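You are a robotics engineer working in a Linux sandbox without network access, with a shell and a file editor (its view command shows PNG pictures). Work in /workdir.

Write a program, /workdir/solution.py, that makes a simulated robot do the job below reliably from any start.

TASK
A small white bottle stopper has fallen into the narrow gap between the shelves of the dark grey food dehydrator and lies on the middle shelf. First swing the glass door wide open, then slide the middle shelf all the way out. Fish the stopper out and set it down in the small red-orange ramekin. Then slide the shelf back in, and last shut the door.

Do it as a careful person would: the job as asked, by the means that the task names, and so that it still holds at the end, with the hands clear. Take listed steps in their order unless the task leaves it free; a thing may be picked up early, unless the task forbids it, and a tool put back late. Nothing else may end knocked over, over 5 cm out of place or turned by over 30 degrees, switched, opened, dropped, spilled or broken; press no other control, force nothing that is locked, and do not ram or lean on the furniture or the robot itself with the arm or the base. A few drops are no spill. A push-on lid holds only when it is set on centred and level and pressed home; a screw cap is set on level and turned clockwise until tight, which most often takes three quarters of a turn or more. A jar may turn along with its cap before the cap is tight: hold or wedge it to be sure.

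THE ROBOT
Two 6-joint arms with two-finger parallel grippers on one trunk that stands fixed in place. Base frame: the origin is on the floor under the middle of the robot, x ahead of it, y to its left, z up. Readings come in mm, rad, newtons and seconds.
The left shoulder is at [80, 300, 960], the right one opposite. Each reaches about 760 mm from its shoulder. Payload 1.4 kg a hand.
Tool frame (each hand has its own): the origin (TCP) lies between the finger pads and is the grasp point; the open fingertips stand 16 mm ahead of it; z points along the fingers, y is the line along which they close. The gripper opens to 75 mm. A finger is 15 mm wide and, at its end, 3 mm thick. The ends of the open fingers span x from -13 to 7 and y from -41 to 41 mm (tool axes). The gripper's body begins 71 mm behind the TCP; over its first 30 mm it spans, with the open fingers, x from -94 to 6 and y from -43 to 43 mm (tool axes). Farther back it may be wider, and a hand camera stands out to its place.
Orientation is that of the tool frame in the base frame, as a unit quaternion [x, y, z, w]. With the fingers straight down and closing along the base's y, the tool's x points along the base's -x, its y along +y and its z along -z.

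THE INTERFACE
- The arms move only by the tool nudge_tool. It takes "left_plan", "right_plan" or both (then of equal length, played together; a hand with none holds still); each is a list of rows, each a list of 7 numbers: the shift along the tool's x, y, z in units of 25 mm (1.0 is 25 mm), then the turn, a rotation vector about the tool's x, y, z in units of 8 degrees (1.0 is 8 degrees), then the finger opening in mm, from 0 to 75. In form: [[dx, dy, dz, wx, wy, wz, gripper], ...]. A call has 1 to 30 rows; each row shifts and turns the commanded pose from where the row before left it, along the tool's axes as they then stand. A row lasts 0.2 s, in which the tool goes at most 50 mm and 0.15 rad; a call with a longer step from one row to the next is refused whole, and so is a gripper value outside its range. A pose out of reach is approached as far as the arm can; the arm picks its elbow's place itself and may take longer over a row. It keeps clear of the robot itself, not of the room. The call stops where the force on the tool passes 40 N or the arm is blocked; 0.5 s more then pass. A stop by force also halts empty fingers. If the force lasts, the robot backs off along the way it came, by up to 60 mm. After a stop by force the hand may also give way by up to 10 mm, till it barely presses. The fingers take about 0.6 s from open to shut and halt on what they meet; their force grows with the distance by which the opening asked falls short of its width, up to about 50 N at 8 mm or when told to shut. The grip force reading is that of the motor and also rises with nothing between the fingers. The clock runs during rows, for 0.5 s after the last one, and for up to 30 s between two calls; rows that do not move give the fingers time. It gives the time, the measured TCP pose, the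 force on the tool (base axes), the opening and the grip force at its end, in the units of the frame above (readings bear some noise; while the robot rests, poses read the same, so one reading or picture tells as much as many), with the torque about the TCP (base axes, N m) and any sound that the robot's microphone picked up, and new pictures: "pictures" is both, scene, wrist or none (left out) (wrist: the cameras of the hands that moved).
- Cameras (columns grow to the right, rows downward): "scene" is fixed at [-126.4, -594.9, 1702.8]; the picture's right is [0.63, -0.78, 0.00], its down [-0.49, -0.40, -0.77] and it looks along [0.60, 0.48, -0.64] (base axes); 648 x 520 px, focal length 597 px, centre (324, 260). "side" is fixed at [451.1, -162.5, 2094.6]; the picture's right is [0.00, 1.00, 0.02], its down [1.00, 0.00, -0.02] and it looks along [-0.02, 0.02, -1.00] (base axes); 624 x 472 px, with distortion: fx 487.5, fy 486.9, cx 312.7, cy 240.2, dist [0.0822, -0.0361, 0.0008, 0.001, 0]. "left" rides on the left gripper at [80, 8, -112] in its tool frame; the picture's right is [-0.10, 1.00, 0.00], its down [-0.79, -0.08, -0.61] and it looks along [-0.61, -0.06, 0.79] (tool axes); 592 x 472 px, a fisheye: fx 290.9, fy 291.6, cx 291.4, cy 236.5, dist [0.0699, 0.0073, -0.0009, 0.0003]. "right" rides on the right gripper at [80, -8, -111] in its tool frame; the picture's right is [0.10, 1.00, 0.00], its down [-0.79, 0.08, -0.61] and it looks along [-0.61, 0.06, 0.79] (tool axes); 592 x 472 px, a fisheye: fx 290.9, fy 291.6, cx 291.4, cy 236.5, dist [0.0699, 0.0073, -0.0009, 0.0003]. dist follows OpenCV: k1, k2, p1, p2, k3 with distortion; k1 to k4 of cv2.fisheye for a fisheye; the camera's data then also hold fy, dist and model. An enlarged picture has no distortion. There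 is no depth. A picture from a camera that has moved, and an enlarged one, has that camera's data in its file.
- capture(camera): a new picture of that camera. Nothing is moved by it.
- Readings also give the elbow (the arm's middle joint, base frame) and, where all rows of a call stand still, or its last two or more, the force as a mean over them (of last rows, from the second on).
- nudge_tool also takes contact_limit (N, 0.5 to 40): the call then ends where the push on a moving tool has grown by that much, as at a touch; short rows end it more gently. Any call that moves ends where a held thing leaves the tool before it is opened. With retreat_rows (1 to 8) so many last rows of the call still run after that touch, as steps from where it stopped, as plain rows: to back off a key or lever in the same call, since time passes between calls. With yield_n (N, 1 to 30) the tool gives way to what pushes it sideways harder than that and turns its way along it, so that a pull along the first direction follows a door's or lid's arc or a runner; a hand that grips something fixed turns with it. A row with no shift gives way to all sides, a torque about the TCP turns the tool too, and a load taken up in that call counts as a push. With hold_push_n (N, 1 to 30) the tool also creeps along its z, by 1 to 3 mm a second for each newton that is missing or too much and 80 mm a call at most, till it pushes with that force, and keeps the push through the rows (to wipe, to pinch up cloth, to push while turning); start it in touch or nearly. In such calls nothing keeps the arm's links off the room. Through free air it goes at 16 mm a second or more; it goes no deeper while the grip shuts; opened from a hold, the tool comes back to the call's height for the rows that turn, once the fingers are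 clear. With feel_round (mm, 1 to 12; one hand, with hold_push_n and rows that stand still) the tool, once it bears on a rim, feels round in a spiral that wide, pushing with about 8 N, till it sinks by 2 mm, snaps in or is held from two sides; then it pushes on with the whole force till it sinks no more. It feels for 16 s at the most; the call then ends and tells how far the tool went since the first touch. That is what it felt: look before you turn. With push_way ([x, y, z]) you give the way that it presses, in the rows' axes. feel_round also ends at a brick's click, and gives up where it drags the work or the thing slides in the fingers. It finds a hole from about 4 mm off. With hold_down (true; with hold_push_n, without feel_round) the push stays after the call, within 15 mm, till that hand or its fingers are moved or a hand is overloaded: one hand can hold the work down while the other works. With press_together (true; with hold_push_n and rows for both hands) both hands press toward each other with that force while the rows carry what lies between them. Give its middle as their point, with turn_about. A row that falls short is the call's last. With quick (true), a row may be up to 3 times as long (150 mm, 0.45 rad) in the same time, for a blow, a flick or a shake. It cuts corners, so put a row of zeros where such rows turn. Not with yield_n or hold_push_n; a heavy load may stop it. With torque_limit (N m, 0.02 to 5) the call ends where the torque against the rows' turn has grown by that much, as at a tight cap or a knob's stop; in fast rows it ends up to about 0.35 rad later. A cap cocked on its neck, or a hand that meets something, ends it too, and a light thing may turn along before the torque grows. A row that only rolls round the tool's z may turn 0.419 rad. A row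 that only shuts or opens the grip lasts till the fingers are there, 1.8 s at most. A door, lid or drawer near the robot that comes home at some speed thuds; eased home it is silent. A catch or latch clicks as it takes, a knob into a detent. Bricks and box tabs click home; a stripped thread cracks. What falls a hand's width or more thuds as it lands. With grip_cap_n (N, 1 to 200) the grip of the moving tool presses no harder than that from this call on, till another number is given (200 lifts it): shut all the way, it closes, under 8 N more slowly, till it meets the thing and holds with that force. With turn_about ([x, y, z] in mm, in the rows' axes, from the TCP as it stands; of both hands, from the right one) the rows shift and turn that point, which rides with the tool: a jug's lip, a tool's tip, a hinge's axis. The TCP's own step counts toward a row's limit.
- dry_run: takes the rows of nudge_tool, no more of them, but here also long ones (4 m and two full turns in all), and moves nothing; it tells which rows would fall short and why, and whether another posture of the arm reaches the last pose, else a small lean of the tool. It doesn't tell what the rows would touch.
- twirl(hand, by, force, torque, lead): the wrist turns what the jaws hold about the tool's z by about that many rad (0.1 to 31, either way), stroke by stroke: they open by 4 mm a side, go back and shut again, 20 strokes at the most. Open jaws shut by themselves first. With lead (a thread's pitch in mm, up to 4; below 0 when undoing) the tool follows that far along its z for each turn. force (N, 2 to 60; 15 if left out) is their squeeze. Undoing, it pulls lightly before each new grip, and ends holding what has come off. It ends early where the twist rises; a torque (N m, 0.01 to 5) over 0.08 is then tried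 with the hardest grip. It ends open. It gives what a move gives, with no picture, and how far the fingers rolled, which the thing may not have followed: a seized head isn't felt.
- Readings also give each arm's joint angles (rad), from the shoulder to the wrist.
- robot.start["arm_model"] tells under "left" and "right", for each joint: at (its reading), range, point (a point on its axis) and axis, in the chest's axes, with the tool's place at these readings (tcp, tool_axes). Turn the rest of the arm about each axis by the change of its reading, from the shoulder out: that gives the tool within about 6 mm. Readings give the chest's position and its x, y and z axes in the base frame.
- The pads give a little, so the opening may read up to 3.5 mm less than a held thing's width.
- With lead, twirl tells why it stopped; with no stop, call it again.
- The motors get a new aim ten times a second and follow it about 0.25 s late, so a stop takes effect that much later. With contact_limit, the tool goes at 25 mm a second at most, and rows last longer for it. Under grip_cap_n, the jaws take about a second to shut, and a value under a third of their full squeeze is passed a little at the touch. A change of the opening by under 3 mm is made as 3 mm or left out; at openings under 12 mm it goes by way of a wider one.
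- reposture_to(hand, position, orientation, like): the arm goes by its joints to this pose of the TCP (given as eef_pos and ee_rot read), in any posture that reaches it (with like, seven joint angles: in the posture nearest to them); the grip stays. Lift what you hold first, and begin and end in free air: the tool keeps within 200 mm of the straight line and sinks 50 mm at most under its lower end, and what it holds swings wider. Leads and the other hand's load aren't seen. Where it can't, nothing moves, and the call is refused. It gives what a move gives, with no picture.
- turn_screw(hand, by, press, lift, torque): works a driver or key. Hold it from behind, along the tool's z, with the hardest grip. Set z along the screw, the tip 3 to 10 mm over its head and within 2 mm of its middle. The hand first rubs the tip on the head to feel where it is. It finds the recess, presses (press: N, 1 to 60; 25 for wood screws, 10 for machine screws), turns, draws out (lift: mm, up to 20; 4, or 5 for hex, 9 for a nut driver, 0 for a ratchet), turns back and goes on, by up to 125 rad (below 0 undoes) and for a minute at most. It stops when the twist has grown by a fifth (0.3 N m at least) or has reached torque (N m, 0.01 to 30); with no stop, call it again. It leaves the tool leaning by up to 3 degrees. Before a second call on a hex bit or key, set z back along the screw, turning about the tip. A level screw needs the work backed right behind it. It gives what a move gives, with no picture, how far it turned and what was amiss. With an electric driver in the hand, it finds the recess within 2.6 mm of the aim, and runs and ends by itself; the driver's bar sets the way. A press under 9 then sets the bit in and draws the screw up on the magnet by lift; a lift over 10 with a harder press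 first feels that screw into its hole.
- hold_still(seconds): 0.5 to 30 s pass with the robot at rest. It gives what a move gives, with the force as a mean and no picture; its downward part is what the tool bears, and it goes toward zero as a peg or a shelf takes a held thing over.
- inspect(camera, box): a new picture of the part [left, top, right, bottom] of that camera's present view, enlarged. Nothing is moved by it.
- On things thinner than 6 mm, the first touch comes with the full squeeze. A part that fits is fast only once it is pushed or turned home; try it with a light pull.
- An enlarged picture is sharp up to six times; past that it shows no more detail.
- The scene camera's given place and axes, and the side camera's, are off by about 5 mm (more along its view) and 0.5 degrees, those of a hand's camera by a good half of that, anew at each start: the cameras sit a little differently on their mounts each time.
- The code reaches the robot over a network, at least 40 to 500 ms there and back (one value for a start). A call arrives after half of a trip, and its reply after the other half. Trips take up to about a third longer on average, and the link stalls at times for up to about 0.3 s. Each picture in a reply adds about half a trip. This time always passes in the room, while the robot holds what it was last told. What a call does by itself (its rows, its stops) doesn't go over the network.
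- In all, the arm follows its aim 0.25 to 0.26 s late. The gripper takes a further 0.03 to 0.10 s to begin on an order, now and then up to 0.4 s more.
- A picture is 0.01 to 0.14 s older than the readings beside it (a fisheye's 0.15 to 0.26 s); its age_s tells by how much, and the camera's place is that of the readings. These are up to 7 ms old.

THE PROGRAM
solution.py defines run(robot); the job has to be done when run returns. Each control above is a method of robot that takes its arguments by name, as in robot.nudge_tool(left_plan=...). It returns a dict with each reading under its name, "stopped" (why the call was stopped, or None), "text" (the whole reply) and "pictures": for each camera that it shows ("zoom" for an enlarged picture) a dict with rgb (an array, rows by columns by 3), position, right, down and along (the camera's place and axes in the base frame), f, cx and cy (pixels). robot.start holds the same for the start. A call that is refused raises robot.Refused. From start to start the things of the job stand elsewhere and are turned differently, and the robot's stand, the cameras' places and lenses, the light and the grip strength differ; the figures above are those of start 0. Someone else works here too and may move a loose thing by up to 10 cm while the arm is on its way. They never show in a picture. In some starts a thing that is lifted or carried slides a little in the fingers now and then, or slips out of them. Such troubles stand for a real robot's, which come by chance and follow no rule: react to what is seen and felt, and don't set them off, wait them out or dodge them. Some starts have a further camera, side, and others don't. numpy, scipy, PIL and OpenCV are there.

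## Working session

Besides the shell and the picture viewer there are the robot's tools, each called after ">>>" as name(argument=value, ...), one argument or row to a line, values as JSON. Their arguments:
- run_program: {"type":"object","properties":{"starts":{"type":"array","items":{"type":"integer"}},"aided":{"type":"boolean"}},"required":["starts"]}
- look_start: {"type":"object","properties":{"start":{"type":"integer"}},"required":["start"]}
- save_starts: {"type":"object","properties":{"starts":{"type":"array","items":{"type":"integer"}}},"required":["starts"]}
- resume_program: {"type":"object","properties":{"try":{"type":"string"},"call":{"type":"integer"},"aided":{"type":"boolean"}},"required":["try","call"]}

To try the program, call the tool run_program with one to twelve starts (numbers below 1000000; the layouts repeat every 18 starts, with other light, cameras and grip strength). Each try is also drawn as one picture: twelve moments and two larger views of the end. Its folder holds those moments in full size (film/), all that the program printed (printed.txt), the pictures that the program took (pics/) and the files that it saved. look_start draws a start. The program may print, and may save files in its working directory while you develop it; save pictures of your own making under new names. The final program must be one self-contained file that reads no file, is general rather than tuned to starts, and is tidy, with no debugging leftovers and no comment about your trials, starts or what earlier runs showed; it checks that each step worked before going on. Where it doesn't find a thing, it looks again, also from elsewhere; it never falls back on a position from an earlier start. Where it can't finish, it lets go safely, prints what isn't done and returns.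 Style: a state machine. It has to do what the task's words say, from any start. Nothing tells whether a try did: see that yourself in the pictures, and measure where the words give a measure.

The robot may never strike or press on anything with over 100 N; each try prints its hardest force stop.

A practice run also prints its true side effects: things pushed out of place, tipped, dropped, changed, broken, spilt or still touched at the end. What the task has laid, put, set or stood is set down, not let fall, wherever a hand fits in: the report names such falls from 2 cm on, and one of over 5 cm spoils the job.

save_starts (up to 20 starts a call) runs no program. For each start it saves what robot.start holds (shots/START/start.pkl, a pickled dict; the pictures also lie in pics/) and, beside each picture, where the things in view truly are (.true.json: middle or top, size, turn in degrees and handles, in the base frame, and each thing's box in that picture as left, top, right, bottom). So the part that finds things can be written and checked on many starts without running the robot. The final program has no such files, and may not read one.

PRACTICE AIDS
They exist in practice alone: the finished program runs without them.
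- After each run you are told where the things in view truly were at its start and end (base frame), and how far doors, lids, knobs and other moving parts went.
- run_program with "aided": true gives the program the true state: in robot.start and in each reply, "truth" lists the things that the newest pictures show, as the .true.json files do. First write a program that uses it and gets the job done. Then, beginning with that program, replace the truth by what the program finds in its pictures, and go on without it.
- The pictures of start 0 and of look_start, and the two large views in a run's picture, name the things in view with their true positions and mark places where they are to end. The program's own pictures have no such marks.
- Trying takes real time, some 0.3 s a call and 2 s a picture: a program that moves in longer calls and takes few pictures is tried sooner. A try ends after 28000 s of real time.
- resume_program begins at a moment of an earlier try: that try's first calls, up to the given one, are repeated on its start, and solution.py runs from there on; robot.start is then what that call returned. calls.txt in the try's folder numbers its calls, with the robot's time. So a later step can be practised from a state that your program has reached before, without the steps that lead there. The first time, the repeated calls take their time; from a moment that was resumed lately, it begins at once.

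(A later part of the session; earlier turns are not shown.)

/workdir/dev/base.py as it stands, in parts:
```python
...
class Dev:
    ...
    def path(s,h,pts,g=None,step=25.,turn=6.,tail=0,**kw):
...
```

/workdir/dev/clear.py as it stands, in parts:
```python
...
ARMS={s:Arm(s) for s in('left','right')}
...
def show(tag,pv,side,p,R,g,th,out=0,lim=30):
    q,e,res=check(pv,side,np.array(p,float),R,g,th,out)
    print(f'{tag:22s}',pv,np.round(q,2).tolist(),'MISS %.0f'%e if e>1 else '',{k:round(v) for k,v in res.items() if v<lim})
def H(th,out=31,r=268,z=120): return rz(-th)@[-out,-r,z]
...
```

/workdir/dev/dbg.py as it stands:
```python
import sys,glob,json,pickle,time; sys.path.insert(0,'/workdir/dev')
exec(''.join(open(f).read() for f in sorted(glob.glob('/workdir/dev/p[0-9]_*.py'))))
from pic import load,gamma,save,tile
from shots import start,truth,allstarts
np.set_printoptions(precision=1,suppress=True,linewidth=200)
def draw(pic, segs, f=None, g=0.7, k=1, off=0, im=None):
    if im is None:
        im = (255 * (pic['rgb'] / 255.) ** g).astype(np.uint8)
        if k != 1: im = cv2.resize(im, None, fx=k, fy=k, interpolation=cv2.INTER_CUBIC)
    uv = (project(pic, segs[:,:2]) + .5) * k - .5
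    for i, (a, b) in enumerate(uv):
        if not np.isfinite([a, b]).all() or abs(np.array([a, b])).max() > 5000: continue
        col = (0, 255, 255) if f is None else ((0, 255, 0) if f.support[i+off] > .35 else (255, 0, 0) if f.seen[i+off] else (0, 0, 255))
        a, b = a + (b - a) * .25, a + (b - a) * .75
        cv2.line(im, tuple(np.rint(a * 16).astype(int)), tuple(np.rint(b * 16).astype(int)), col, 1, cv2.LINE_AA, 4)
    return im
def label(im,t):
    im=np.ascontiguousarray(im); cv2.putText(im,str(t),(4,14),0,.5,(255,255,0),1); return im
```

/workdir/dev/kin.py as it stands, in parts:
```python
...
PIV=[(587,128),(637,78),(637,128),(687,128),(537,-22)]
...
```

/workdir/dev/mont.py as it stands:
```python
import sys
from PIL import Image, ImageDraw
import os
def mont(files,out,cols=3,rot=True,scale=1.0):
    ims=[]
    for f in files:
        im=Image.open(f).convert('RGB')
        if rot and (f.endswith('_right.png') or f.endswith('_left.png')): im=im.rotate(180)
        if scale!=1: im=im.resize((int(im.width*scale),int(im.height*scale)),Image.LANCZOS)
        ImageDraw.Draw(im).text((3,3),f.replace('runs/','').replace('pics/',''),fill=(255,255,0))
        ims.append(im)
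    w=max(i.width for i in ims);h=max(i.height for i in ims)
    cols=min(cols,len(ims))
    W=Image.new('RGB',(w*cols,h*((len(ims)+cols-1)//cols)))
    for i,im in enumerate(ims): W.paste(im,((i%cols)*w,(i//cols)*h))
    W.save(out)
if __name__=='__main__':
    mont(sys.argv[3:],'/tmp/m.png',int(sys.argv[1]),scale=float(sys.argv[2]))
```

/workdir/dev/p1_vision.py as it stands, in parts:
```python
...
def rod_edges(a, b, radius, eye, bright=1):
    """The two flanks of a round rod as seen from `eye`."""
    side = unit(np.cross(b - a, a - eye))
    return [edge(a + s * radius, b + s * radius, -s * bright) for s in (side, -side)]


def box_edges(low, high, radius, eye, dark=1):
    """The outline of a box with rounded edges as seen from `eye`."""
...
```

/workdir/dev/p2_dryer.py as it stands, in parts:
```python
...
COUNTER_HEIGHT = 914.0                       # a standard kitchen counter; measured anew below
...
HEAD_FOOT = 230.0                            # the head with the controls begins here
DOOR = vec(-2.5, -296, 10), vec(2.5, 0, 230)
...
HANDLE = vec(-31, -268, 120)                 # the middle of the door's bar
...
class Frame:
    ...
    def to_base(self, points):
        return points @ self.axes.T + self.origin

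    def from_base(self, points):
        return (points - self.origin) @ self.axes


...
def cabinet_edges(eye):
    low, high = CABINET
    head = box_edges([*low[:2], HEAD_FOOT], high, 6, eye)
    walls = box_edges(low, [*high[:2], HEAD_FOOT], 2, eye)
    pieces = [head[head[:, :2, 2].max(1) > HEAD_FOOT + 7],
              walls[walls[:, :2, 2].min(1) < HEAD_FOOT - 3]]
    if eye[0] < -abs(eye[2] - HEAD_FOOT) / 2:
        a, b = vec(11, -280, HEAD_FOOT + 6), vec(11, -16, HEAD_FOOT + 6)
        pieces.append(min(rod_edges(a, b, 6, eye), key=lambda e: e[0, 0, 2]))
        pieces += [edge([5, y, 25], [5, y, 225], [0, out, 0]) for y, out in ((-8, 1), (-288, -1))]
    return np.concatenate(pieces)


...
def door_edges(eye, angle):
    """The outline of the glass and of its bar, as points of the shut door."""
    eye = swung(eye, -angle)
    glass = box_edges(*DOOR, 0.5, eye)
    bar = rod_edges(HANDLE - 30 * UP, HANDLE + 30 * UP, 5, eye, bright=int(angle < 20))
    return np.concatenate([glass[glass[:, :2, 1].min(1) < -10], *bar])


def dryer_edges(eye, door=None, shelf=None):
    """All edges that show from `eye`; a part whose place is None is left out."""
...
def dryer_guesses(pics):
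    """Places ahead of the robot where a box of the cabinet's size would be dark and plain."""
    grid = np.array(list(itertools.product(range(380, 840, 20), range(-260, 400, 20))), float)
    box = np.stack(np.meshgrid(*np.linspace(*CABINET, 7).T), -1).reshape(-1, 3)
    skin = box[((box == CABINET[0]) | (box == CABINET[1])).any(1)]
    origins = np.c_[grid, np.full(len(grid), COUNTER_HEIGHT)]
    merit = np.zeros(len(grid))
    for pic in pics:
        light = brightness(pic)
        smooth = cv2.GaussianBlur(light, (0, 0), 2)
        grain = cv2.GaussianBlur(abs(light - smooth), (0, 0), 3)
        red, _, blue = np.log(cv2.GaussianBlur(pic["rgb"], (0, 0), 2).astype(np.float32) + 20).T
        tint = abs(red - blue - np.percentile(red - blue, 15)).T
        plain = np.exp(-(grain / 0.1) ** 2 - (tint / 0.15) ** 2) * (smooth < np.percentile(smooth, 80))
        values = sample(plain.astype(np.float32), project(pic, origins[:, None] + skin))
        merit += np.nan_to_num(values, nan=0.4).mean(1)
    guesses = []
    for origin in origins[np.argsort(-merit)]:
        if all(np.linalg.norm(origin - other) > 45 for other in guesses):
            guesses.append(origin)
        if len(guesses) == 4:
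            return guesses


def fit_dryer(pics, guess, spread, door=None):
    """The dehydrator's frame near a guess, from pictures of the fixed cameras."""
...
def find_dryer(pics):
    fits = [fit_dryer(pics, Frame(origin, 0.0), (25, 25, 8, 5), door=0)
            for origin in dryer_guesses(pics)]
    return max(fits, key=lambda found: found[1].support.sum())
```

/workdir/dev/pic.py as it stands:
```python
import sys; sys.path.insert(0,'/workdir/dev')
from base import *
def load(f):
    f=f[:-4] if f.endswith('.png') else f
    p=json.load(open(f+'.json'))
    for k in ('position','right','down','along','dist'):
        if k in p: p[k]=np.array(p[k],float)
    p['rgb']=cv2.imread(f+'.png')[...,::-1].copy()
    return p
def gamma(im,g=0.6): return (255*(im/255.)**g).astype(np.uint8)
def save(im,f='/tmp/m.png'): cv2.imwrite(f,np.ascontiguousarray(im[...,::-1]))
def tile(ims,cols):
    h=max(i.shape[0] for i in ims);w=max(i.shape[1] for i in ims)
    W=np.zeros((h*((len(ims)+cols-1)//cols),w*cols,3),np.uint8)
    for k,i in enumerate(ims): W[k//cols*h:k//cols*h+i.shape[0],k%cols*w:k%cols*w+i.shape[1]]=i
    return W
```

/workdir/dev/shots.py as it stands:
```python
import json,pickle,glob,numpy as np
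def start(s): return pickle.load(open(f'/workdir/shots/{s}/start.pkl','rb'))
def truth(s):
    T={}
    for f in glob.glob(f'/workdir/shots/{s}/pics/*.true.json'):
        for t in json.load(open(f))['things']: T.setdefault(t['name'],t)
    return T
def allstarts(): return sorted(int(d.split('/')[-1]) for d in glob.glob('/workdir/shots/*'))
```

View /tmp/m.png

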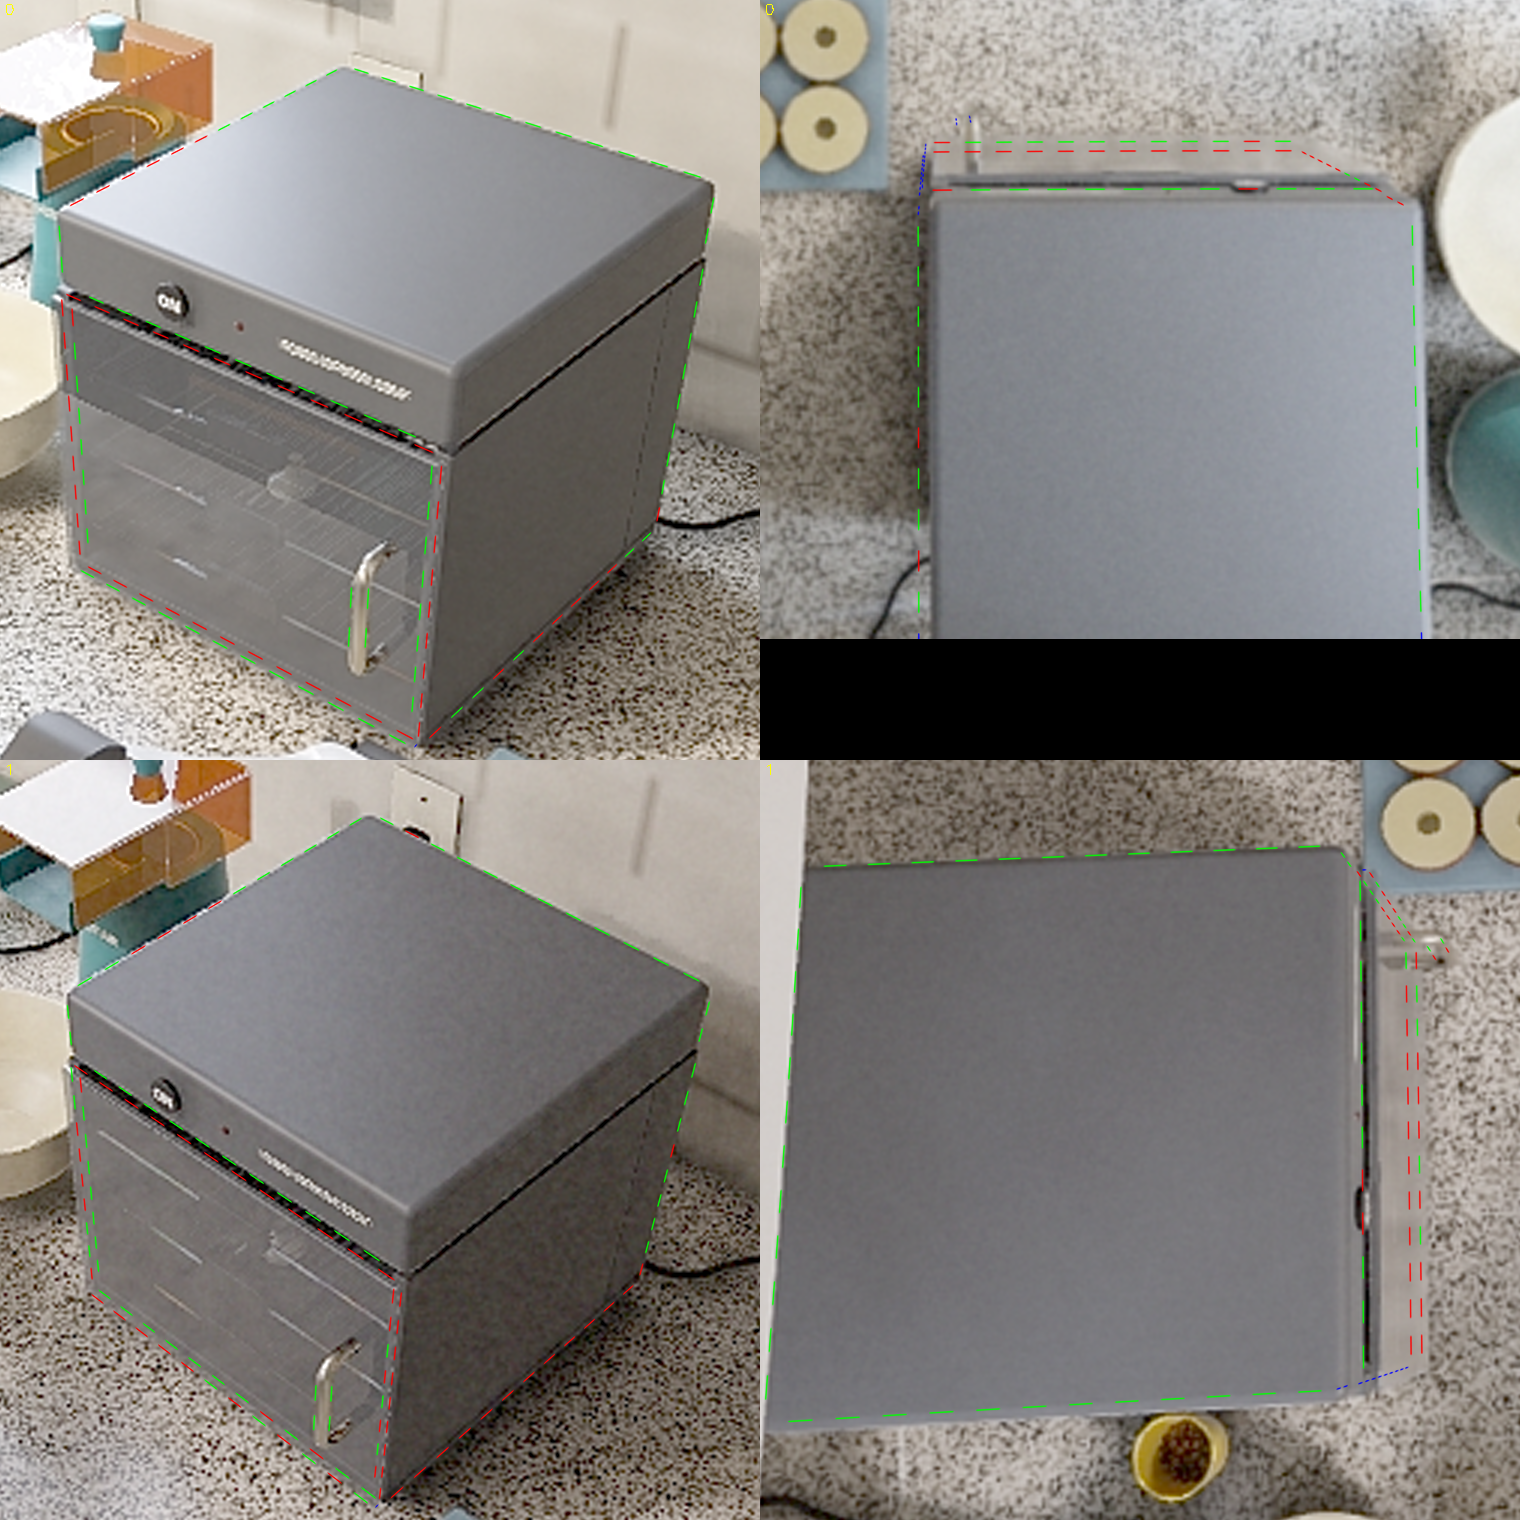

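```bash
cd /workdir; python3 - <<'E'
import re
s=open('dev/p2_dryer.py').read()
s=s.replace("""    head = box_edges([*low[:2], HEAD_FOOT], high, 6, eye)
""","""    head = box_edges([*low[:2], HEAD_FOOT], high, 6, eye, dark=0)
""")
s=s.replace("""    glass = box_edges(*DOOR, 0.5, eye)
    bar = rod_edges(HANDLE - 30 * UP, HANDLE + 30 * UP, 5, eye, bright=int(angle < 20))
    return np.concatenate([glass[glass[:, :2, 1].min(1) < -10], *bar])
""","""    pieces = rod_edges(HANDLE - 30 * UP, HANDLE + 30 * UP, 5, eye, bright=int(angle < 20))
    if angle > 5:
        glass = box_edges(*DOOR, 0.5, eye)
        pieces.append(glass[glass[:, :2, 1].min(1) < -10])
    return np.concatenate(pieces)
""")
s=s.replace("""    return max(fits, key=lambda found: found[1].support.sum())
""","""    rough, _ = max(fits, key=lambda found: found[1].support.sum())
    return fit_dryer(pics, Frame(vec(*rough.origin[:2], COUNTER_HEIGHT), rough.yaw), (15, 15, 5, 2), door=0)
""")
open('dev/p2_dryer.py','w').write(s)
E
cat > /tmp/a.py <<'E'
import os; os.environ['OMP_NUM_THREADS']='1'; os.environ['OPENBLAS_NUM_THREADS']='1'
exec(open('/workdir/dev/dbg.py').read())
from multiprocessing import Pool
def one(s):
    st=start(s);pv=np.array(truth(s)['dehydrator door']['pivot'])
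    P=st['pictures']; out=[];E=[]
    for cams in (['scene'],[c for c in('scene','side') if c in P]):
        t=time.time()
        pics=[P[c] for c in cams]
        F,f=find_dryer(pics)
        out+=[F.origin-pv,round(F.yaw,1),round(f.quality,2),'|']
        E.append([*(F.origin-pv),F.yaw,f.quality])
    if max(abs(np.array(E[-2:])[:,:3]).ravel())>22 or min(E[-1][4],E[-2][4])<.4: print(s,*out,round(time.time()-t,1))
    return E
with Pool(2) as p: E=np.array(p.map(one,allstarts()))
np.set_printoptions(precision=2)
for e in(E[:,0],E[:,1]): print(e.mean(0),e.std(0),e.min(0),e.max(0))
E
time python3 /tmp/a.py
```

```text
92 [ 67.1 105.1   2.6] -0.1 0.36 | [ 30.1 -31.1   1. ] -0.2 0.41 | 1.6
[ 4.52  4.29 -1.8  -0.21  0.59] [ 9.75 12.6   2.31  0.35  0.05] [-14.68 -26.89  -7.62  -1.34   0.36] [ 67.13 105.14   3.94   0.63   0.73]
[ 6.71  0.89 -3.16 -0.13  0.59] [8.63 7.12 3.53 0.27 0.04] [ -6.34 -31.12 -10.86  -1.35   0.41] [37.22 26.17  5.47  0.63  0.69]
real	1m57.105s
user	3m35.418s
sys	0m10.915s
```

```bash
cd /workdir; cat > /tmp/b.py <<'E'
exec(open('/workdir/dev/dbg.py').read())
ims=[]
for s in map(int,sys.argv[1:]):
    st=start(s);pv=np.array(truth(s)['dehydrator door']['pivot'])
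    pics=[st['pictures'][c] for c in('scene','side') if c in st['pictures']]
    print(s,pv,[g-pv for g in dryer_guesses(pics)])
    F,f=find_dryer(pics)
    for k,P in enumerate(pics):
        segs=F.to_base(dryer_edges(F.from_base(P['position']),0))+f.x[4+3*k:7+3*k]
        im=draw(P,segs,None,g=.6)
        ims.append(label(im,s))
save(tile(ims,2))
E
python3 /tmp/b.py 92 40
```

```text
92 [587. 128. 914.] [array([53., -8.,  0.]), array([ 53., -68.,   0.]), array([113., -28.,   0.]), array([53., 52.,  0.])]
40 [637.  78. 914.] [array([183.,   2.,   0.]), array([43.,  2.,  0.]), array([123.,   2.,   0.]), array([183., -58.,   0.])]
```

View /tmp/m.png

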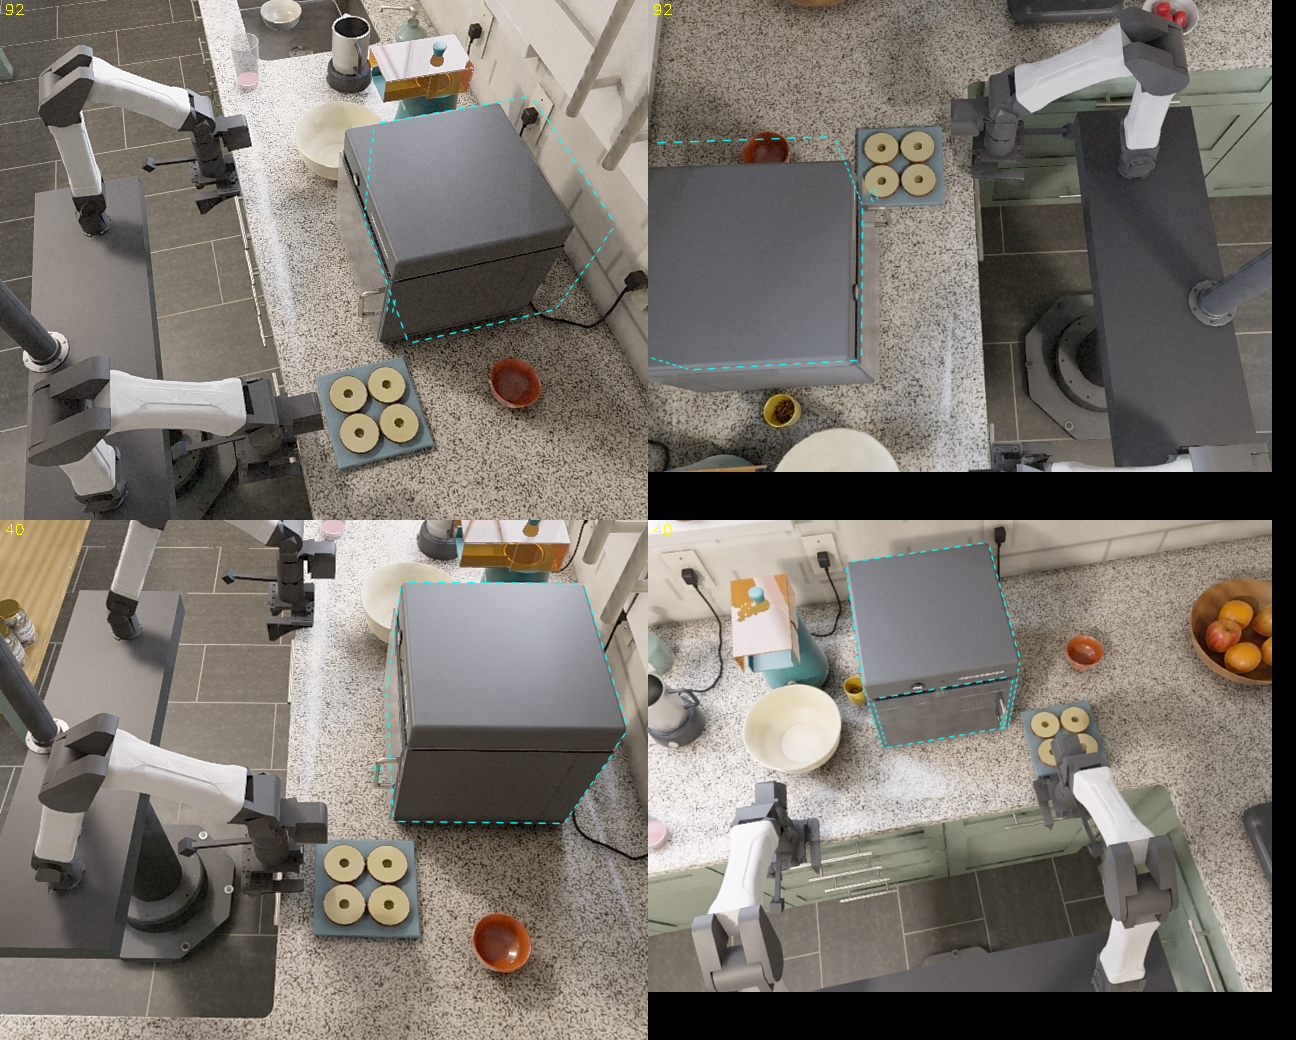

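```bash
cd /workdir; python3 - <<'E'
s=open('dev/p2_dryer.py').read()
s=s.replace("len(guesses) == 4","len(guesses) == 8").replace("other) > 45","other) > 55").replace("(25, 25, 8, 5), door=0)\n            for","(35, 35, 8, 5), door=0)\n            for")
open('dev/p2_dryer.py','w').write(s)
E
time python3 /tmp/a.py
```

```text
[ 4.29  4.45 -1.85 -0.21  0.59] [ 8.44 13.01  2.33  0.35  0.05] [-14.75 -16.42  -7.64  -1.34   0.38] [ 44.04 112.11   3.93   0.58   0.73]
[ 6.02  1.35 -3.19 -0.12  0.59] [8.09 5.92 3.6  0.27 0.04] [ -6.46 -16.42 -10.85  -1.35   0.47] [36.92 26.2   5.45  0.58  0.69]
real	3m42.142s
user	6m48.680s
sys	0m22.333s
```

```bash
cd /workdir; P=runs/004_start0/pics; python3 dev/mont.py 3 1 $P/002_right.png $P/008_right.png $P/010_right.png $P/018_right.png $P/019_right.png $P/030_right.png $P/031_right.png $P/035_right.png $P/041_right.png; cat runs/004_start0/printed.txt | cut -c1-220
```

```text
1 l t 4.6 cmd [ 200.  560. 1150.] err [-1.  -4.7 -2.4] [-0.2  0.8 -0. ] F [0.4, -1.9, -2.8] g 75.1 0.1 [0.0, 0.0, [647.0, -20.0, 1038.0], 0] 
2 r t 8.8 cmd [ 486. -140. 1034.] err [-2.1 -0.9  4.9] [ 0.4 -0.3 -0.2] F [2.2, 1.1, 2.4] g 75.1 0.0 [0.0, 0.0, [647.0, -20.0, 1038.0], 0] 
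3 r t 11.4 cmd [ 556. -140. 1034.] err [-1.5  2.3  3.6] [ 0.5 -0.7 -0.1] F [-6.5, -1.4, -2.1] g 50.0 0.0 [0.0, 0.0, [647.0, -20.0, 1038.0], 0] 
4 r t 12.9 cmd [ 556. -140. 1034.] err [-1.7  2.2  3.8] [ 1.6 -0.4 -1.1] F [-6.3, -3.3, 0.3] g 9.7 50.4 [-0.0, 0.0, [647.0, -20.0, 1038.0], 0] 
5 r t 18.9 cmd [ 375.6  -39.6 1034. ] err [ 2.4 -3.6  1.2] [ 3.6 -1.  -2.7] F [-3.1, -7.4, 0.0] g 9.7 49.9 [42.0, 0.0, [647.0, -20.0, 1038.0], 0] 
6 r t 20.6 cmd [ 375.6  -39.6 1034. ] err [-1.2 -3.2  1.5] [ 0.6 -0.7 -0.8] F [-2.1, -4.0, -1.4] g 35.8 0.1 [42.1, 0.0, [647.0, -20.0, 1038.0], 0] 
7 r t 22.9 cmd [ 320.6  -39.6 1034. ] err [ 2.   2.8 -1.5] [-0.   0.1  0.3] F [4.3, 5.8, 2.3] g 35.8 0.0 [42.1, 0.0, [647.0, -20.0, 1038.0], 0] 
8 r t 25.2 cmd [ 374.9 -161.9 1034. ] err [-2.   1.1 -5.8] [-0.3  0.6  0.1] F [1.5, 1.1, 1.1] g 0.0 38.9 [42.1, 0.0, [647.0, -20.0, 1038.0], 0] 
9 r t 27.7 cmd [ 456.2  -80.6 1034. ] err [-26.6 -25.6  -4.5] [-1.8  2.5 -0.1] F [-0.2, -0.8, 0.1] g 0.0 0.1 [37.0, 0.1, [644.0, -7.0, 1038.0], 0] stopped in row 5 (right hand): the force on the tool passed its limit at 
     ['stopped in row 5 (right hand): the force on the tool passed its limit at 40 N (the readings are from after the stop); the commanded pose is now the measured one']
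10 r t 31.5 cmd [ 349.9   84.2 1034. ] err [ 1.1 -2.1  2.2] [ 0.2 -1.  -0.3] F [-2.5, -3.2, -2.7] g 0.0 0.1 [73.8, 0.1, [644.0, -2.0, 1038.0], 0] 
11 r t 34.4 cmd [ 349.2  167.9 1034. ] err [ 6.4 -1.6  2.9] [ 0.7 -0.9 -1.1] F [-3.9, -5.5, -3.1] g 0.0 0.1 [92.2, 0.1, [644.0, -2.0, 1038.0], 0] 
12 r t 37.5 cmd [ 353.6  188.5 1034. ] err [ 5.7 -1.3  4.4] [ 0.6 -0.7 -0.9] F [-2.7, -5.7, -2.6] g 0.0 0.1 [97.4, 0.1, [644.0, -2.0, 1038.0], 0] 
13 r t 40.4 cmd [ 357.1  200.6 1034. ] err [ 5.6 -1.   4.4] [ 0.8 -0.8 -1.1] F [-3.2, -5.5, -2.3] g 0.0 0.0 [100.7, 0.1, [644.0, -2.0, 1038.0], 0] 
14 r t 42.3 cmd [ 347.  105. 1034.] err [ 4.   2.4 -4.9] [-0.3 -0.  -0.9] F [4.4, 6.5, 2.8] g 0.0 0.0 [100.7, 0.1, [644.0, -2.0, 1038.0], 0] 
15 r t 47.9 cmd [ 520.8  -24.4 1032. ] err [2.2 0.1 1.4] [ 0.1 -0.6 -0.2] F [-2.0, -0.8, 1.5] g 51.8 0.1 [100.7, 0.1, [644.0, -2.0, 1038.0], 0] 
16 r t 50.9 cmd [ 596.    3. 1032.] err [-0.9 -1.   7.9] [ 0.6 -1.5 -0.6] F [-7.1, -3.3, 1.8] g 51.8 0.1 [100.7, 0.1, [644.0, -2.0, 1038.0], 0] 
17 r t 52.6 cmd [ 596.    3. 1032.] err [ 0.7 -0.2 15.1] [ 1.9 -2.1 -0.5] F [-3.1, -1.7, 0.3] g 18.5 49.6 [100.7, -0.0, [644.0, -2.0, 1038.0], 0] 
18 r t 55.4 cmd [ 536.    3. 1032.] err [ 4.   4.5 15.1] [ 2.6 -2.3  0.4] F [4.3, 4.0, -0.5] g 18.5 49.6 [100.7, 57.1, [587.0, 3.0, 1038.0], 0] 
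19 r t 57.9 cmd [ 476.    3. 1032.] err [ 1.5 10.  15.1] [ 2.8 -2.   1.5] F [4.7, 5.0, 0.1] g 18.5 49.7 [100.7, 120.3, [524.0, 9.0, 1038.0], 0] 
20 r t 60.2 cmd [ 426.    3. 1032.] err [-1.4 14.7 15.1] [ 3.  -1.7  3. ] F [5.1, 6.4, 0.6] g 18.4 50.2 [100.7, 173.8, [471.0, 13.0, 1038.0], 0] 
21 r t 61.6 cmd [ 411.    3. 1032.] err [ 6.2 15.6 15.5] [ 3.2 -1.8  2.4] F [14.2, 11.6, -0.7] g 18.4 49.9 [100.7, 180.0, [465.0, 14.0, 1038.0], 0] 
22 r t 62.9 cmd [ 401.    3. 1032.] err [11.4  9.4 15.5] [ 3.2 -1.9  0.6] F [16.6, 11.8, -0.7] g 18.5 49.9 [100.9, 180.0, [462.0, 6.0, 1038.0], 0] 
23 r t 64.2 cmd [ 413.    3. 1032.] err [ 2.   7.3 14.6] [ 3.1 -1.8  0.6] F [3.6, 6.2, 0.4] g 18.5 50.4 [100.9, 180.0, [462.0, 6.0, 1038.0], 0] 
24 r t 66.0 cmd [ 413.    3. 1032.] err [ 1.5  7.9 15. ] [ 3.4 -1.9  0.8] F [-0.6, -0.2, 0.5] g 52.6 0.0 [100.9, 180.0, [462.0, 6.0, 1038.0], 0] 
     ["right hand out of reach, approached as far as the arm can: row 1 (row 1: the arm can't take that pose from this posture; short by 0.0 mm and 0.052 rad)"]
25 r t 68.1 cmd [ 378.4  -10.7 1032. ] err [ 7.5  1.  -1.2] [ 3.5 -1.7  0.7] F [3.8, 2.0, -0.9] g 52.6 0.6 [100.9, 180.0, [462.0, 6.0, 1038.0], 0] 
26 r t 73.6 cmd [ 412.  -29. 1108.] err [ 2.7 -4.9 -1.8] [ 3.7 -2.   0.4] F [-3.5, -3.2, -4.0] g 44.5 0.0 [100.9, 180.0, [462.0, 6.0, 1038.0], 0] 
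27 pic right [200, 110, 400, 270] [100.9, 180.0, [462.0, 6.0, 1038.0], 0]
28 pic scene [220, 200, 340, 300] [100.9, 180.0, [462.0, 6.0, 1038.0], 0]
29 pic side [330, 200, 430, 290] [100.9, 180.0, [462.0, 6.0, 1038.0], 0]
30 r t 78.0 cmd [ 435.2  -12.8 1067.9] err [ 2.8 -2.8  5. ] [ 3.6 -2.1  0.4] F [-1.1, 0.3, 3.4] g 44.5 0.0 [100.9, 180.0, [462.0, 6.0, 1038.0], 0] 
31 r t 79.9 cmd [ 456.6    2.2 1049.6] err [ 2.7 -1.9  3.3] [ 3.3 -1.7  0.4] F [-4.3, -3.2, -1.2] g 44.5 0.1 [100.9, 179.1, [467.0, 4.0, 1038.0], 0] 
32 r t 81.8 cmd [ 456.6    2.2 1049.6] err [ 2.9 -1.6  3.7] [ 3.4 -1.9  0.4] F [-1.6, -2.5, -0.3] g 31.0 19.8 [100.9, 179.1, [470.0, 0.0, 1038.0], 0] 
33 r t 84.0 cmd [ 456.6    2.2 1099.6] err [ 2.1 -3.2  2.9] [ 3.6 -2.1  0.4] F [-4.5, -2.8, -4.1] g 31.0 20.2 [100.9, 179.1, [469.0, -1.0, 1087.0], 1] 
34 pic right [220, 170, 380, 300] [100.9, 179.1, [469.0, -1.0, 1087.0], 1]
35 r t 89.7 cmd [ 661. -381. 1035.] err [  4.    6.2 -11.4] [ 3.1 -1.5  1.1] F [-8.9, 1.8, -2.1] g 31.0 20.1 [100.9, 179.1, [676.0, -372.0, 1009.0], 8] 
36 r t 91.9 cmd [ 749. -389. 1005.] err [  8.3   4.9 -10.6] [ 3.1 -1.7  0.8] F [-16.5, 0.6, -3.6] g 31.0 20.1 [100.9, 179.1, [767.0, -385.0, 976.0], 11] 
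37 pic scene [440, 230, 580, 340] [100.9, 179.1, [768.0, -385.0, 979.0], 11]
38 pic side [140, 290, 280, 420] [100.9, 179.1, [768.0, -385.0, 979.0], 11]
```

View /tmp/m.png

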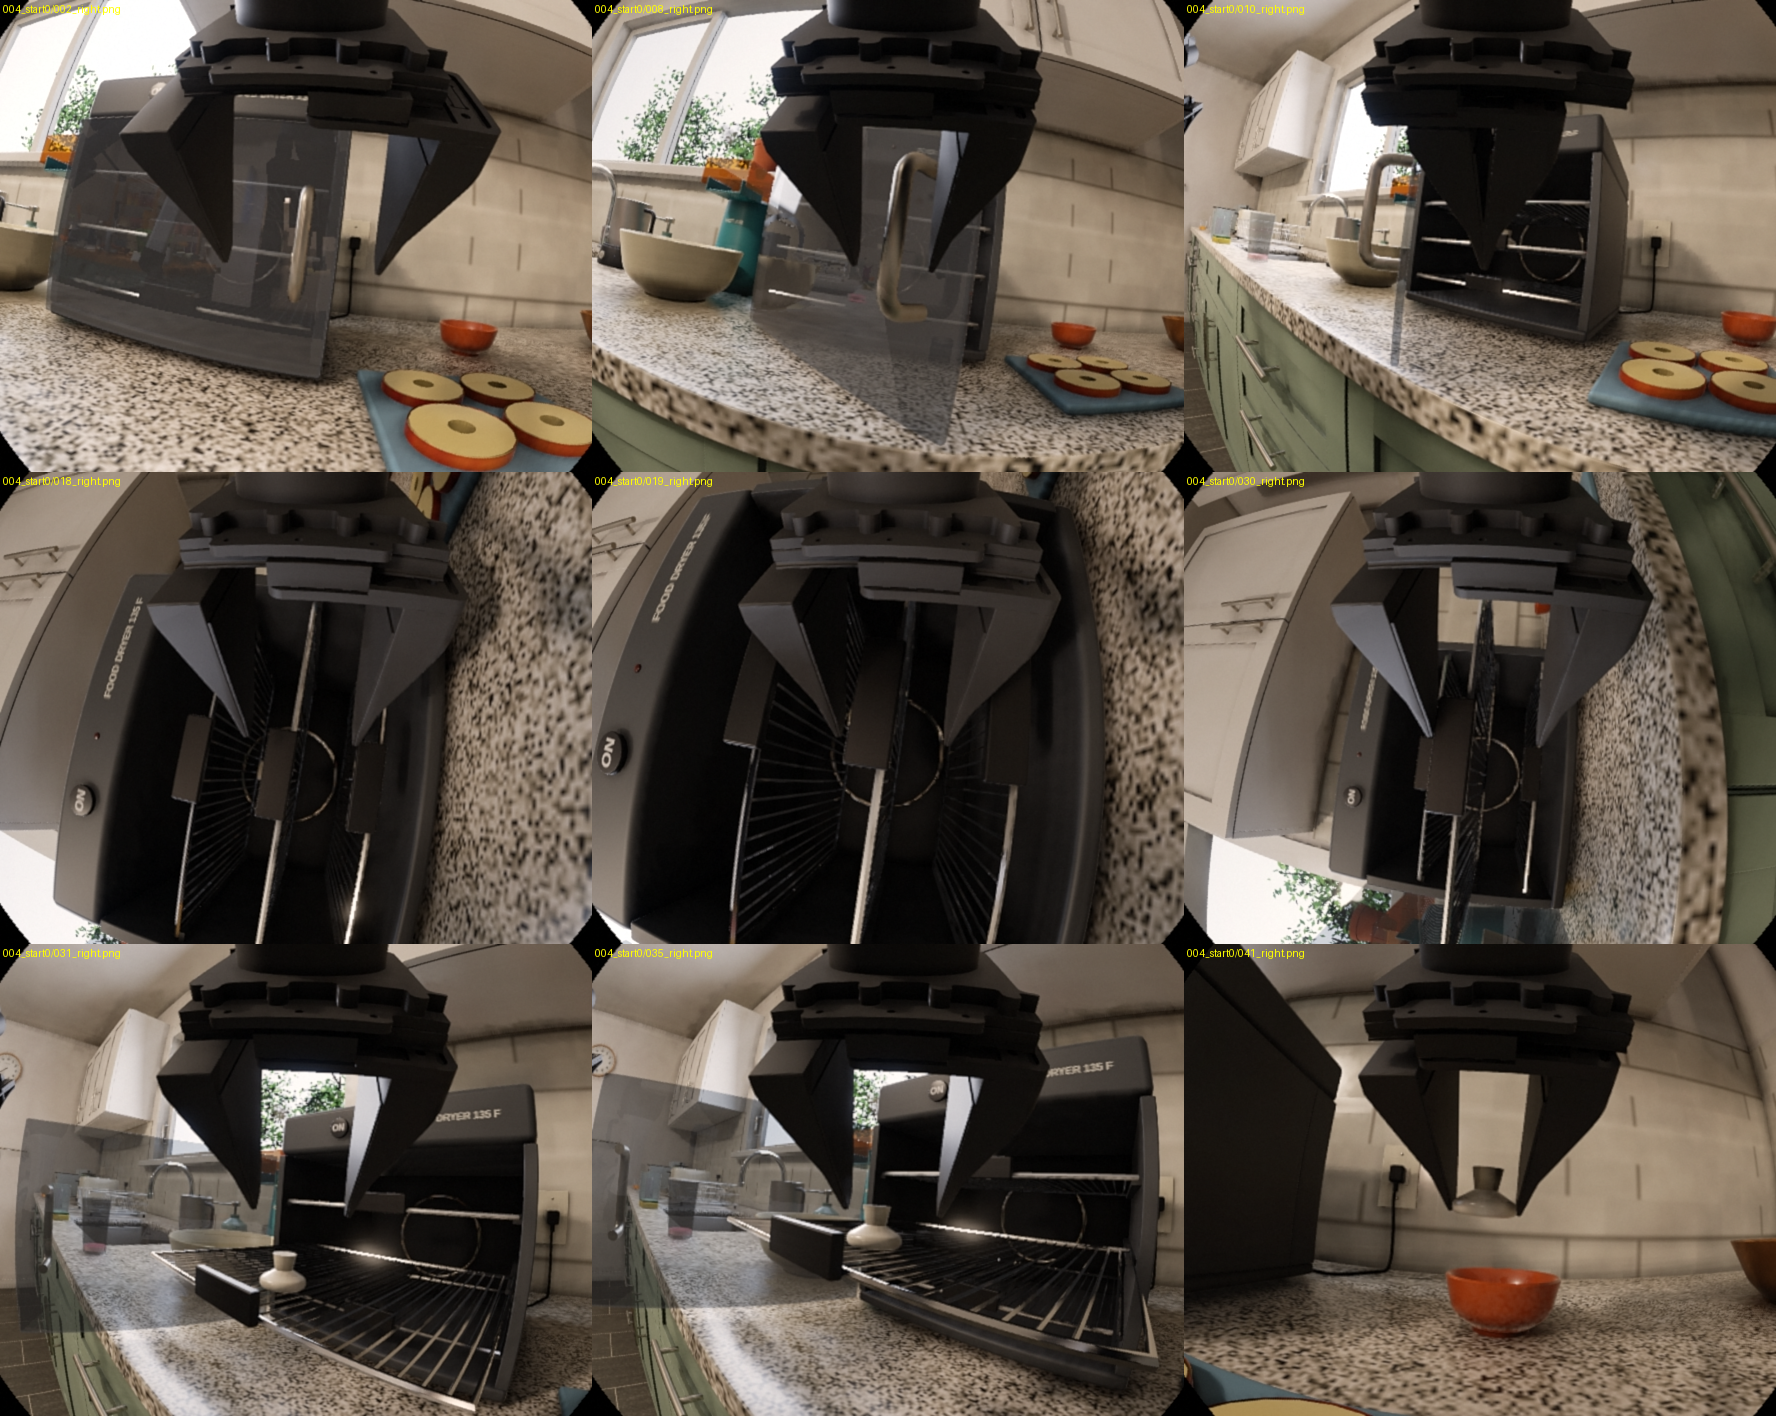

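```bash
cd /workdir; cat > /tmp/c.py <<'E'
import sys; sys.path.insert(0,'/workdir/dev')
from clear import *
A=tool_axes
print(ARMS['right'].rng.tolist())
for pv in (PIV[0],PIV[3],PIV[4]):
    show('look',pv,'right',H(0)-[110,0,0],A(0,25),60,0)
    show('grasp',pv,'right',H(0,z=110),A(0,25),44,0,lim=15)
    for th,hd,pi in((38,0,25),(42,0,25),(42,-5,25),(42,0,20)):
        show(f'release {th} {hd} {pi}',pv,'right',H(th,z=110),A(hd,pi),30,th,lim=15)
    th=40
    show('back',pv,'right',H(th,z=110)-[45,0,0],A(0,28),30,th)
    show('round',pv,'right',H(th,45,350),A(5,35),0,th,lim=50)
    show('round',pv,'right',H(th,0,365),A(10,35),0,th,lim=50)
    show('round',pv,'right',H(th,-85,360,140),A(25,35),0,th,lim=50)
    show('in',pv,'right',H(th,-85,250,140),A(45,22),0,th,lim=50)
    for t,hd in((50,55),(70,55),(90,60),(110,62),(114,62)):
        show(f'push {t}',pv,'right',H(t,-23,250,140),A(hd,22),0,t)
E
python3 /tmp/c.py; cat dev/e4.py; cut -c1-200 runs/005_start0/printed.txt
```

```text
[[-2.58309, 3.01942], [-1.53589, 2.05949], [0.03491, 3.05433], [-1.53589, 1.53589], [0.03491, 3.10669], [-2.05949, 2.05949]]
look                   (587, 128) [0.56, -0.13, 2.11, 0.1, 2.08, 0.26]  {}
grasp                  (587, 128) [0.41, 0.24, 1.76, 0.04, 1.94, 0.18]  {'finger-glass': 10}
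release 38 0 25        (587, 128) [0.85, -0.06, 2.06, 0.19, 2.32, 0.45]  {'finger-glass': 2, 'finger-handle': 7}
release 42 0 25        (587, 128) [0.91, -0.05, 2.03, 0.23, 2.37, 0.5]  {'finger-glass': 2, 'finger-handle': 6}
release 42 -5 25       (587, 128) [0.93, 0.0, 1.97, 0.33, 2.45, 0.6]  {'finger-glass': 3, 'finger-handle': 7}
release 42 0 20        (587, 128) [0.94, -0.07, 2.13, 0.06, 2.43, 0.44]  {'finger-glass': 2, 'finger-handle': 8}
back                   (587, 128) [0.99, -0.13, 2.05, 0.41, 2.4, 0.62]  {'finger-handle': 24}
round                  (587, 128) [0.85, -0.34, 2.12, 0.56, 2.17, 0.5]  {'finger-glass': 50}
round                  (587, 128) [0.61, -0.42, 2.19, 0.45, 1.93, 0.26]  {'finger-glass': 45}
round                  (587, 128) [0.19, -0.26, 2.01, 0.44, 1.37, -0.14]  {}
in                     (587, 128) [0.25, 0.03, 1.92, 0.06, 1.08, -0.22]  {'body-glass': 33, 'body-handle': 48}
push 50                (587, 128) [0.47, -0.13, 2.07, 0.05, 1.12, -0.2]  {'finger-glass': 0, 'finger-handle': 13, 'body-glass': 0}
push 70                (587, 128) [0.76, -0.13, 2.09, 0.01, 1.38, -0.08]  {'finger-glass': 7, 'finger-handle': 18, 'body-glass': 10}
push 90                (587, 128) [0.94, 0.06, 1.91, -0.01, 1.47, -0.04]  {'finger-glass': 3, 'finger-handle': 18, 'body-glass': 30}
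push 110               (587, 128) [1.04, 0.35, 1.55, 0.05, 1.53, -0.02]  {'finger-glass': 2, 'finger-handle': 15}
push 114               (587, 128) [1.05, 0.42, 1.46, 0.08, 1.54, -0.01]  {'finger-glass': 2, 'finger-handle': 14}
look                   (687, 128) [0.42, 0.2, 1.77, 0.07, 1.95, 0.19]  {}
grasp                  (687, 128) [0.33, 0.61, 1.23, 0.18, 1.87, 0.14]  {'finger-glass': 10}
release 38 0 25        (687, 128) [0.66, 0.21, 1.79, 0.11, 2.16, 0.32]  {'finger-glass': 2, 'finger-handle': 7}
release 42 0 25        (687, 128) [0.71, 0.2, 1.79, 0.13, 2.2, 0.35]  {'finger-glass': 2, 'finger-handle': 6}
release 42 -5 25       (687, 128) [0.73, 0.24, 1.74, 0.19, 2.29, 0.42]  {'finger-glass': 3, 'finger-handle': 7}
release 42 0 20        (687, 128) [0.72, 0.18, 1.89, -0.05, 2.24, 0.29]  {'finger-glass': 2, 'finger-handle': 8}
back                   (687, 128) [0.75, 0.1, 1.86, 0.24, 2.22, 0.41]  {'finger-handle': 24}
round                  (687, 128) [0.61, -0.06, 1.92, 0.39, 1.99, 0.32]  {'finger-glass': 50}
round                  (687, 128) [0.43, -0.08, 1.95, 0.33, 1.78, 0.15]  {'finger-glass': 45}
round                  (687, 128) [0.14, 0.12, 1.66, 0.42, 1.33, -0.17]  {}
in                     (687, 128) [0.19, 0.4, 1.46, 0.16, 1.03, -0.25]  {'body-glass': 33, 'body-handle': 48}
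push 50                (687, 128) [0.35, 0.22, 1.7, 0.11, 1.01, -0.25]  {'finger-glass': 0, 'finger-handle': 13, 'body-glass': 0}
push 70                (687, 128) [0.58, 0.17, 1.77, 0.04, 1.22, -0.15]  {'finger-glass': 7, 'finger-handle': 18, 'body-glass': 10}
push 90                (687, 128) [0.75, 0.31, 1.6, 0.06, 1.29, -0.12]  {'finger-glass': 3, 'finger-handle': 18, 'body-glass': 30}
push 110               (687, 128) [0.86, 0.6, 1.18, 0.18, 1.36, -0.08]  {'finger-glass': 2, 'finger-handle': 15}
push 114               (687, 128) [0.87, 0.68, 1.06, 0.23, 1.38, -0.08]  {'finger-glass': 2, 'finger-handle': 14}
look                   (537, -22) [0.05, -0.54, 2.39, 0.15, 1.62, 0.02]  {}
grasp                  (537, -22) [0.03, -0.07, 2.11, -0.04, 1.6, 0.01]  {'finger-glass': 10}
release 38 0 25        (537, -22) [0.51, -0.65, 2.47, 0.25, 2.02, 0.23]  {'finger-glass': 2, 'finger-handle': 7}
release 42 0 25        (537, -22) [0.61, -0.66, 2.46, 0.29, 2.12, 0.29]  {'finger-glass': 2, 'finger-handle': 6}
release 42 -5 25       (537, -22) [0.66, -0.62, 2.44, 0.32, 2.23, 0.37]  {'finger-glass': 3, 'finger-handle': 7}
release 42 0 20        (537, -22) [0.64, -0.72, 2.55, 0.16, 2.17, 0.25]  {'finger-glass': 2, 'finger-handle': 8}
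back                   (537, -22) [0.7, -0.79, 2.45, 0.51, 2.18, 0.38]  {'finger-handle': 24}
round                  (537, -22) [0.27, -0.9, 2.37, 0.72, 1.72, 0.1]  {'finger-glass': 50}
round                  (537, -22) [-0.16, -0.8, 2.35, 0.66, 1.3, -0.19]  {'finger-glass': 45}
round                  (537, -22) [-0.44, -0.34, 2.03, 0.71, 0.89, -0.6]  {}
in                     (537, -22) [-0.23, -0.15, 2.04, 0.33, 0.67, -0.54]  {'body-glass': 33, 'body-handle': 48}
push 50                (537, -22) [-0.06, -0.43, 2.23, 0.42, 0.66, -0.55]  {'finger-glass': 0, 'finger-handle': 13, 'body-glass': 0}
push 70                (537, -22) [0.33, -0.64, 2.38, 0.3, 0.99, -0.27]  {'finger-glass': 7, 'finger-handle': 18, 'body-glass': 10}
push 90                (537, -22) [0.71, -0.52, 2.34, 0.15, 1.26, -0.13]  {'finger-glass': 3, 'finger-handle': 18, 'body-glass': 30}
push 110               (537, -22) [0.92, -0.23, 2.17, 0.02, 1.42, -0.06]  {'finger-glass': 2, 'finger-handle': 15}
push 114               (537, -22) [0.94, -0.17, 2.12, 0.01, 1.44, -0.05]  {'finger-glass': 2, 'finger-handle': 14}
def run(robot):
    d=Dev(robot); A=tool_axes
    sc=robot.start['pictures']['scene']; sd=robot.start['pictures']['side']
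    def zoom(cam,p,h):
        u,v=project(robot.start['pictures'][cam],p); d.snap(cam,[int(u-h*1.25),int(v-h),int(u+h*1.25),int(v+h)])
    x0=d.cmd['left'][0][0]
    d.path('right',[([x0,-300,1030],A(0,80)),([250,-560,1130],A(-50,30))])
    zoom('scene',[700,-20,1060],125)
    for p in ([590,130,1160],[590,-170,1160],[590,-170,940],[590,130,940],[556,-140,1034],[890,-170,1160],[890,-170,940]): zoom('scene',p,42)
    zoom('side',[590,-140,1100],40);zoom('side',[590,110,1100],40);zoom('side',[761,-391,940],40)
    # seen from straight above: rolled for the profile, unrolled for the top
    for roll,g in ((90,75),(0,75),(0,0)):
        d.go('right',[470,-200,1230],A(15,0,roll),g=g)
        p,R=pose(d.r,'right'); print(p.tolist(),d.r['right_ee_rot'])
        zoom('side',p-R[:,2]*90-R[:,0]*10,75)
1 r t 4.4 cmd [ 250. -560. 1130.] err [ 1.  -0.7 -0.6] [0.2 0.4 0.3] F [0.6, 0.6, 1.2] g 75.1 0.0 [0.0, 0.0, [647.0, -20.0, 1038.0], 0] 
2 pic scene [202, 63, 515, 313] [0.0, 0.0, [647.0, -20.0, 1038.0], 0]
3 pic scene [209, 99, 314, 183] [0.0, 0.0, [647.0, -20.0, 1038.0], 0]
4 pic scene [343, 154, 448, 238] [0.0, 0.0, [647.0, -20.0, 1038.0], 0]
5 pic scene [334, 252, 439, 336] [0.0, 0.0, [647.0, -20.0, 1038.0], 0]
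6 pic scene [216, 192, 321, 276] [0.0, 0.0, [647.0, -20.0, 1038.0], 0]
7 pic scene [312, 216, 417, 300] [0.0, 0.0, [647.0, -20.0, 1038.0], 0]
8 pic scene [428, 87, 533, 171] [0.0, 0.0, [647.0, -20.0, 1038.0], 0]
9 pic scene [411, 179, 516, 263] [0.0, 0.0, [647.0, -20.0, 1038.0], 0]
10 pic side [263, 277, 363, 357] [0.0, 0.0, [647.0, -20.0, 1038.0], 0]
11 pic side [386, 277, 486, 357] [0.0, 0.0, [647.0, -20.0, 1038.0], 0]
12 pic side [153, 342, 253, 422] [0.0, 0.0, [647.0, -20.0, 1038.0], 0]
13 r t 16.1 cmd [ 470. -200. 1230.] err [-1.6  0.5  5.4] [-0.3 -0.2 -0.1] F [-1.7, -0.4, -0.8] g 75.1 0.0 [0.0, 0.0, [647.0, -20.0, 1038.0], 0] 
[468.4, -199.5, 1235.4] [0.429, 0.561, 0.56, 0.433]
14 pic side [168, 136, 356, 286] [0.0, 0.0, [647.0, -20.0, 1038.0], 0]
15 r t 20.6 cmd [ 470. -200. 1230.] err [ 0.1 -0.7 -1.2] [0.1 0.2 0.1] F [0.6, -0.1, 0.3] g 75.1 0.1 [0.0, 0.0, [647.0, -20.0, 1038.0], 0] 
[470.1, -200.7, 1228.8] [-0.092, 0.702, 0.094, 0.7]
16 pic side [173, 135, 360, 285] [0.0, 0.0, [647.0, -20.0, 1038.0], 0]
17 r t 23.0 cmd [ 470. -200. 1230.] err [ 0.1 -0.7 -1.3] [-0.   0.2  0.1] F [-1.3, -0.1, -1.5] g 0.0 38.3 [0.0, 0.0, [647.0, -20.0, 1038.0], 0] 
[470.1, -200.7, 1228.7] [-0.093, 0.702, 0.093, 0.7]
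18 pic side [173, 135, 360, 285] [0.0, 0.0, [647.0, -20.0, 1038.0], 0]
```

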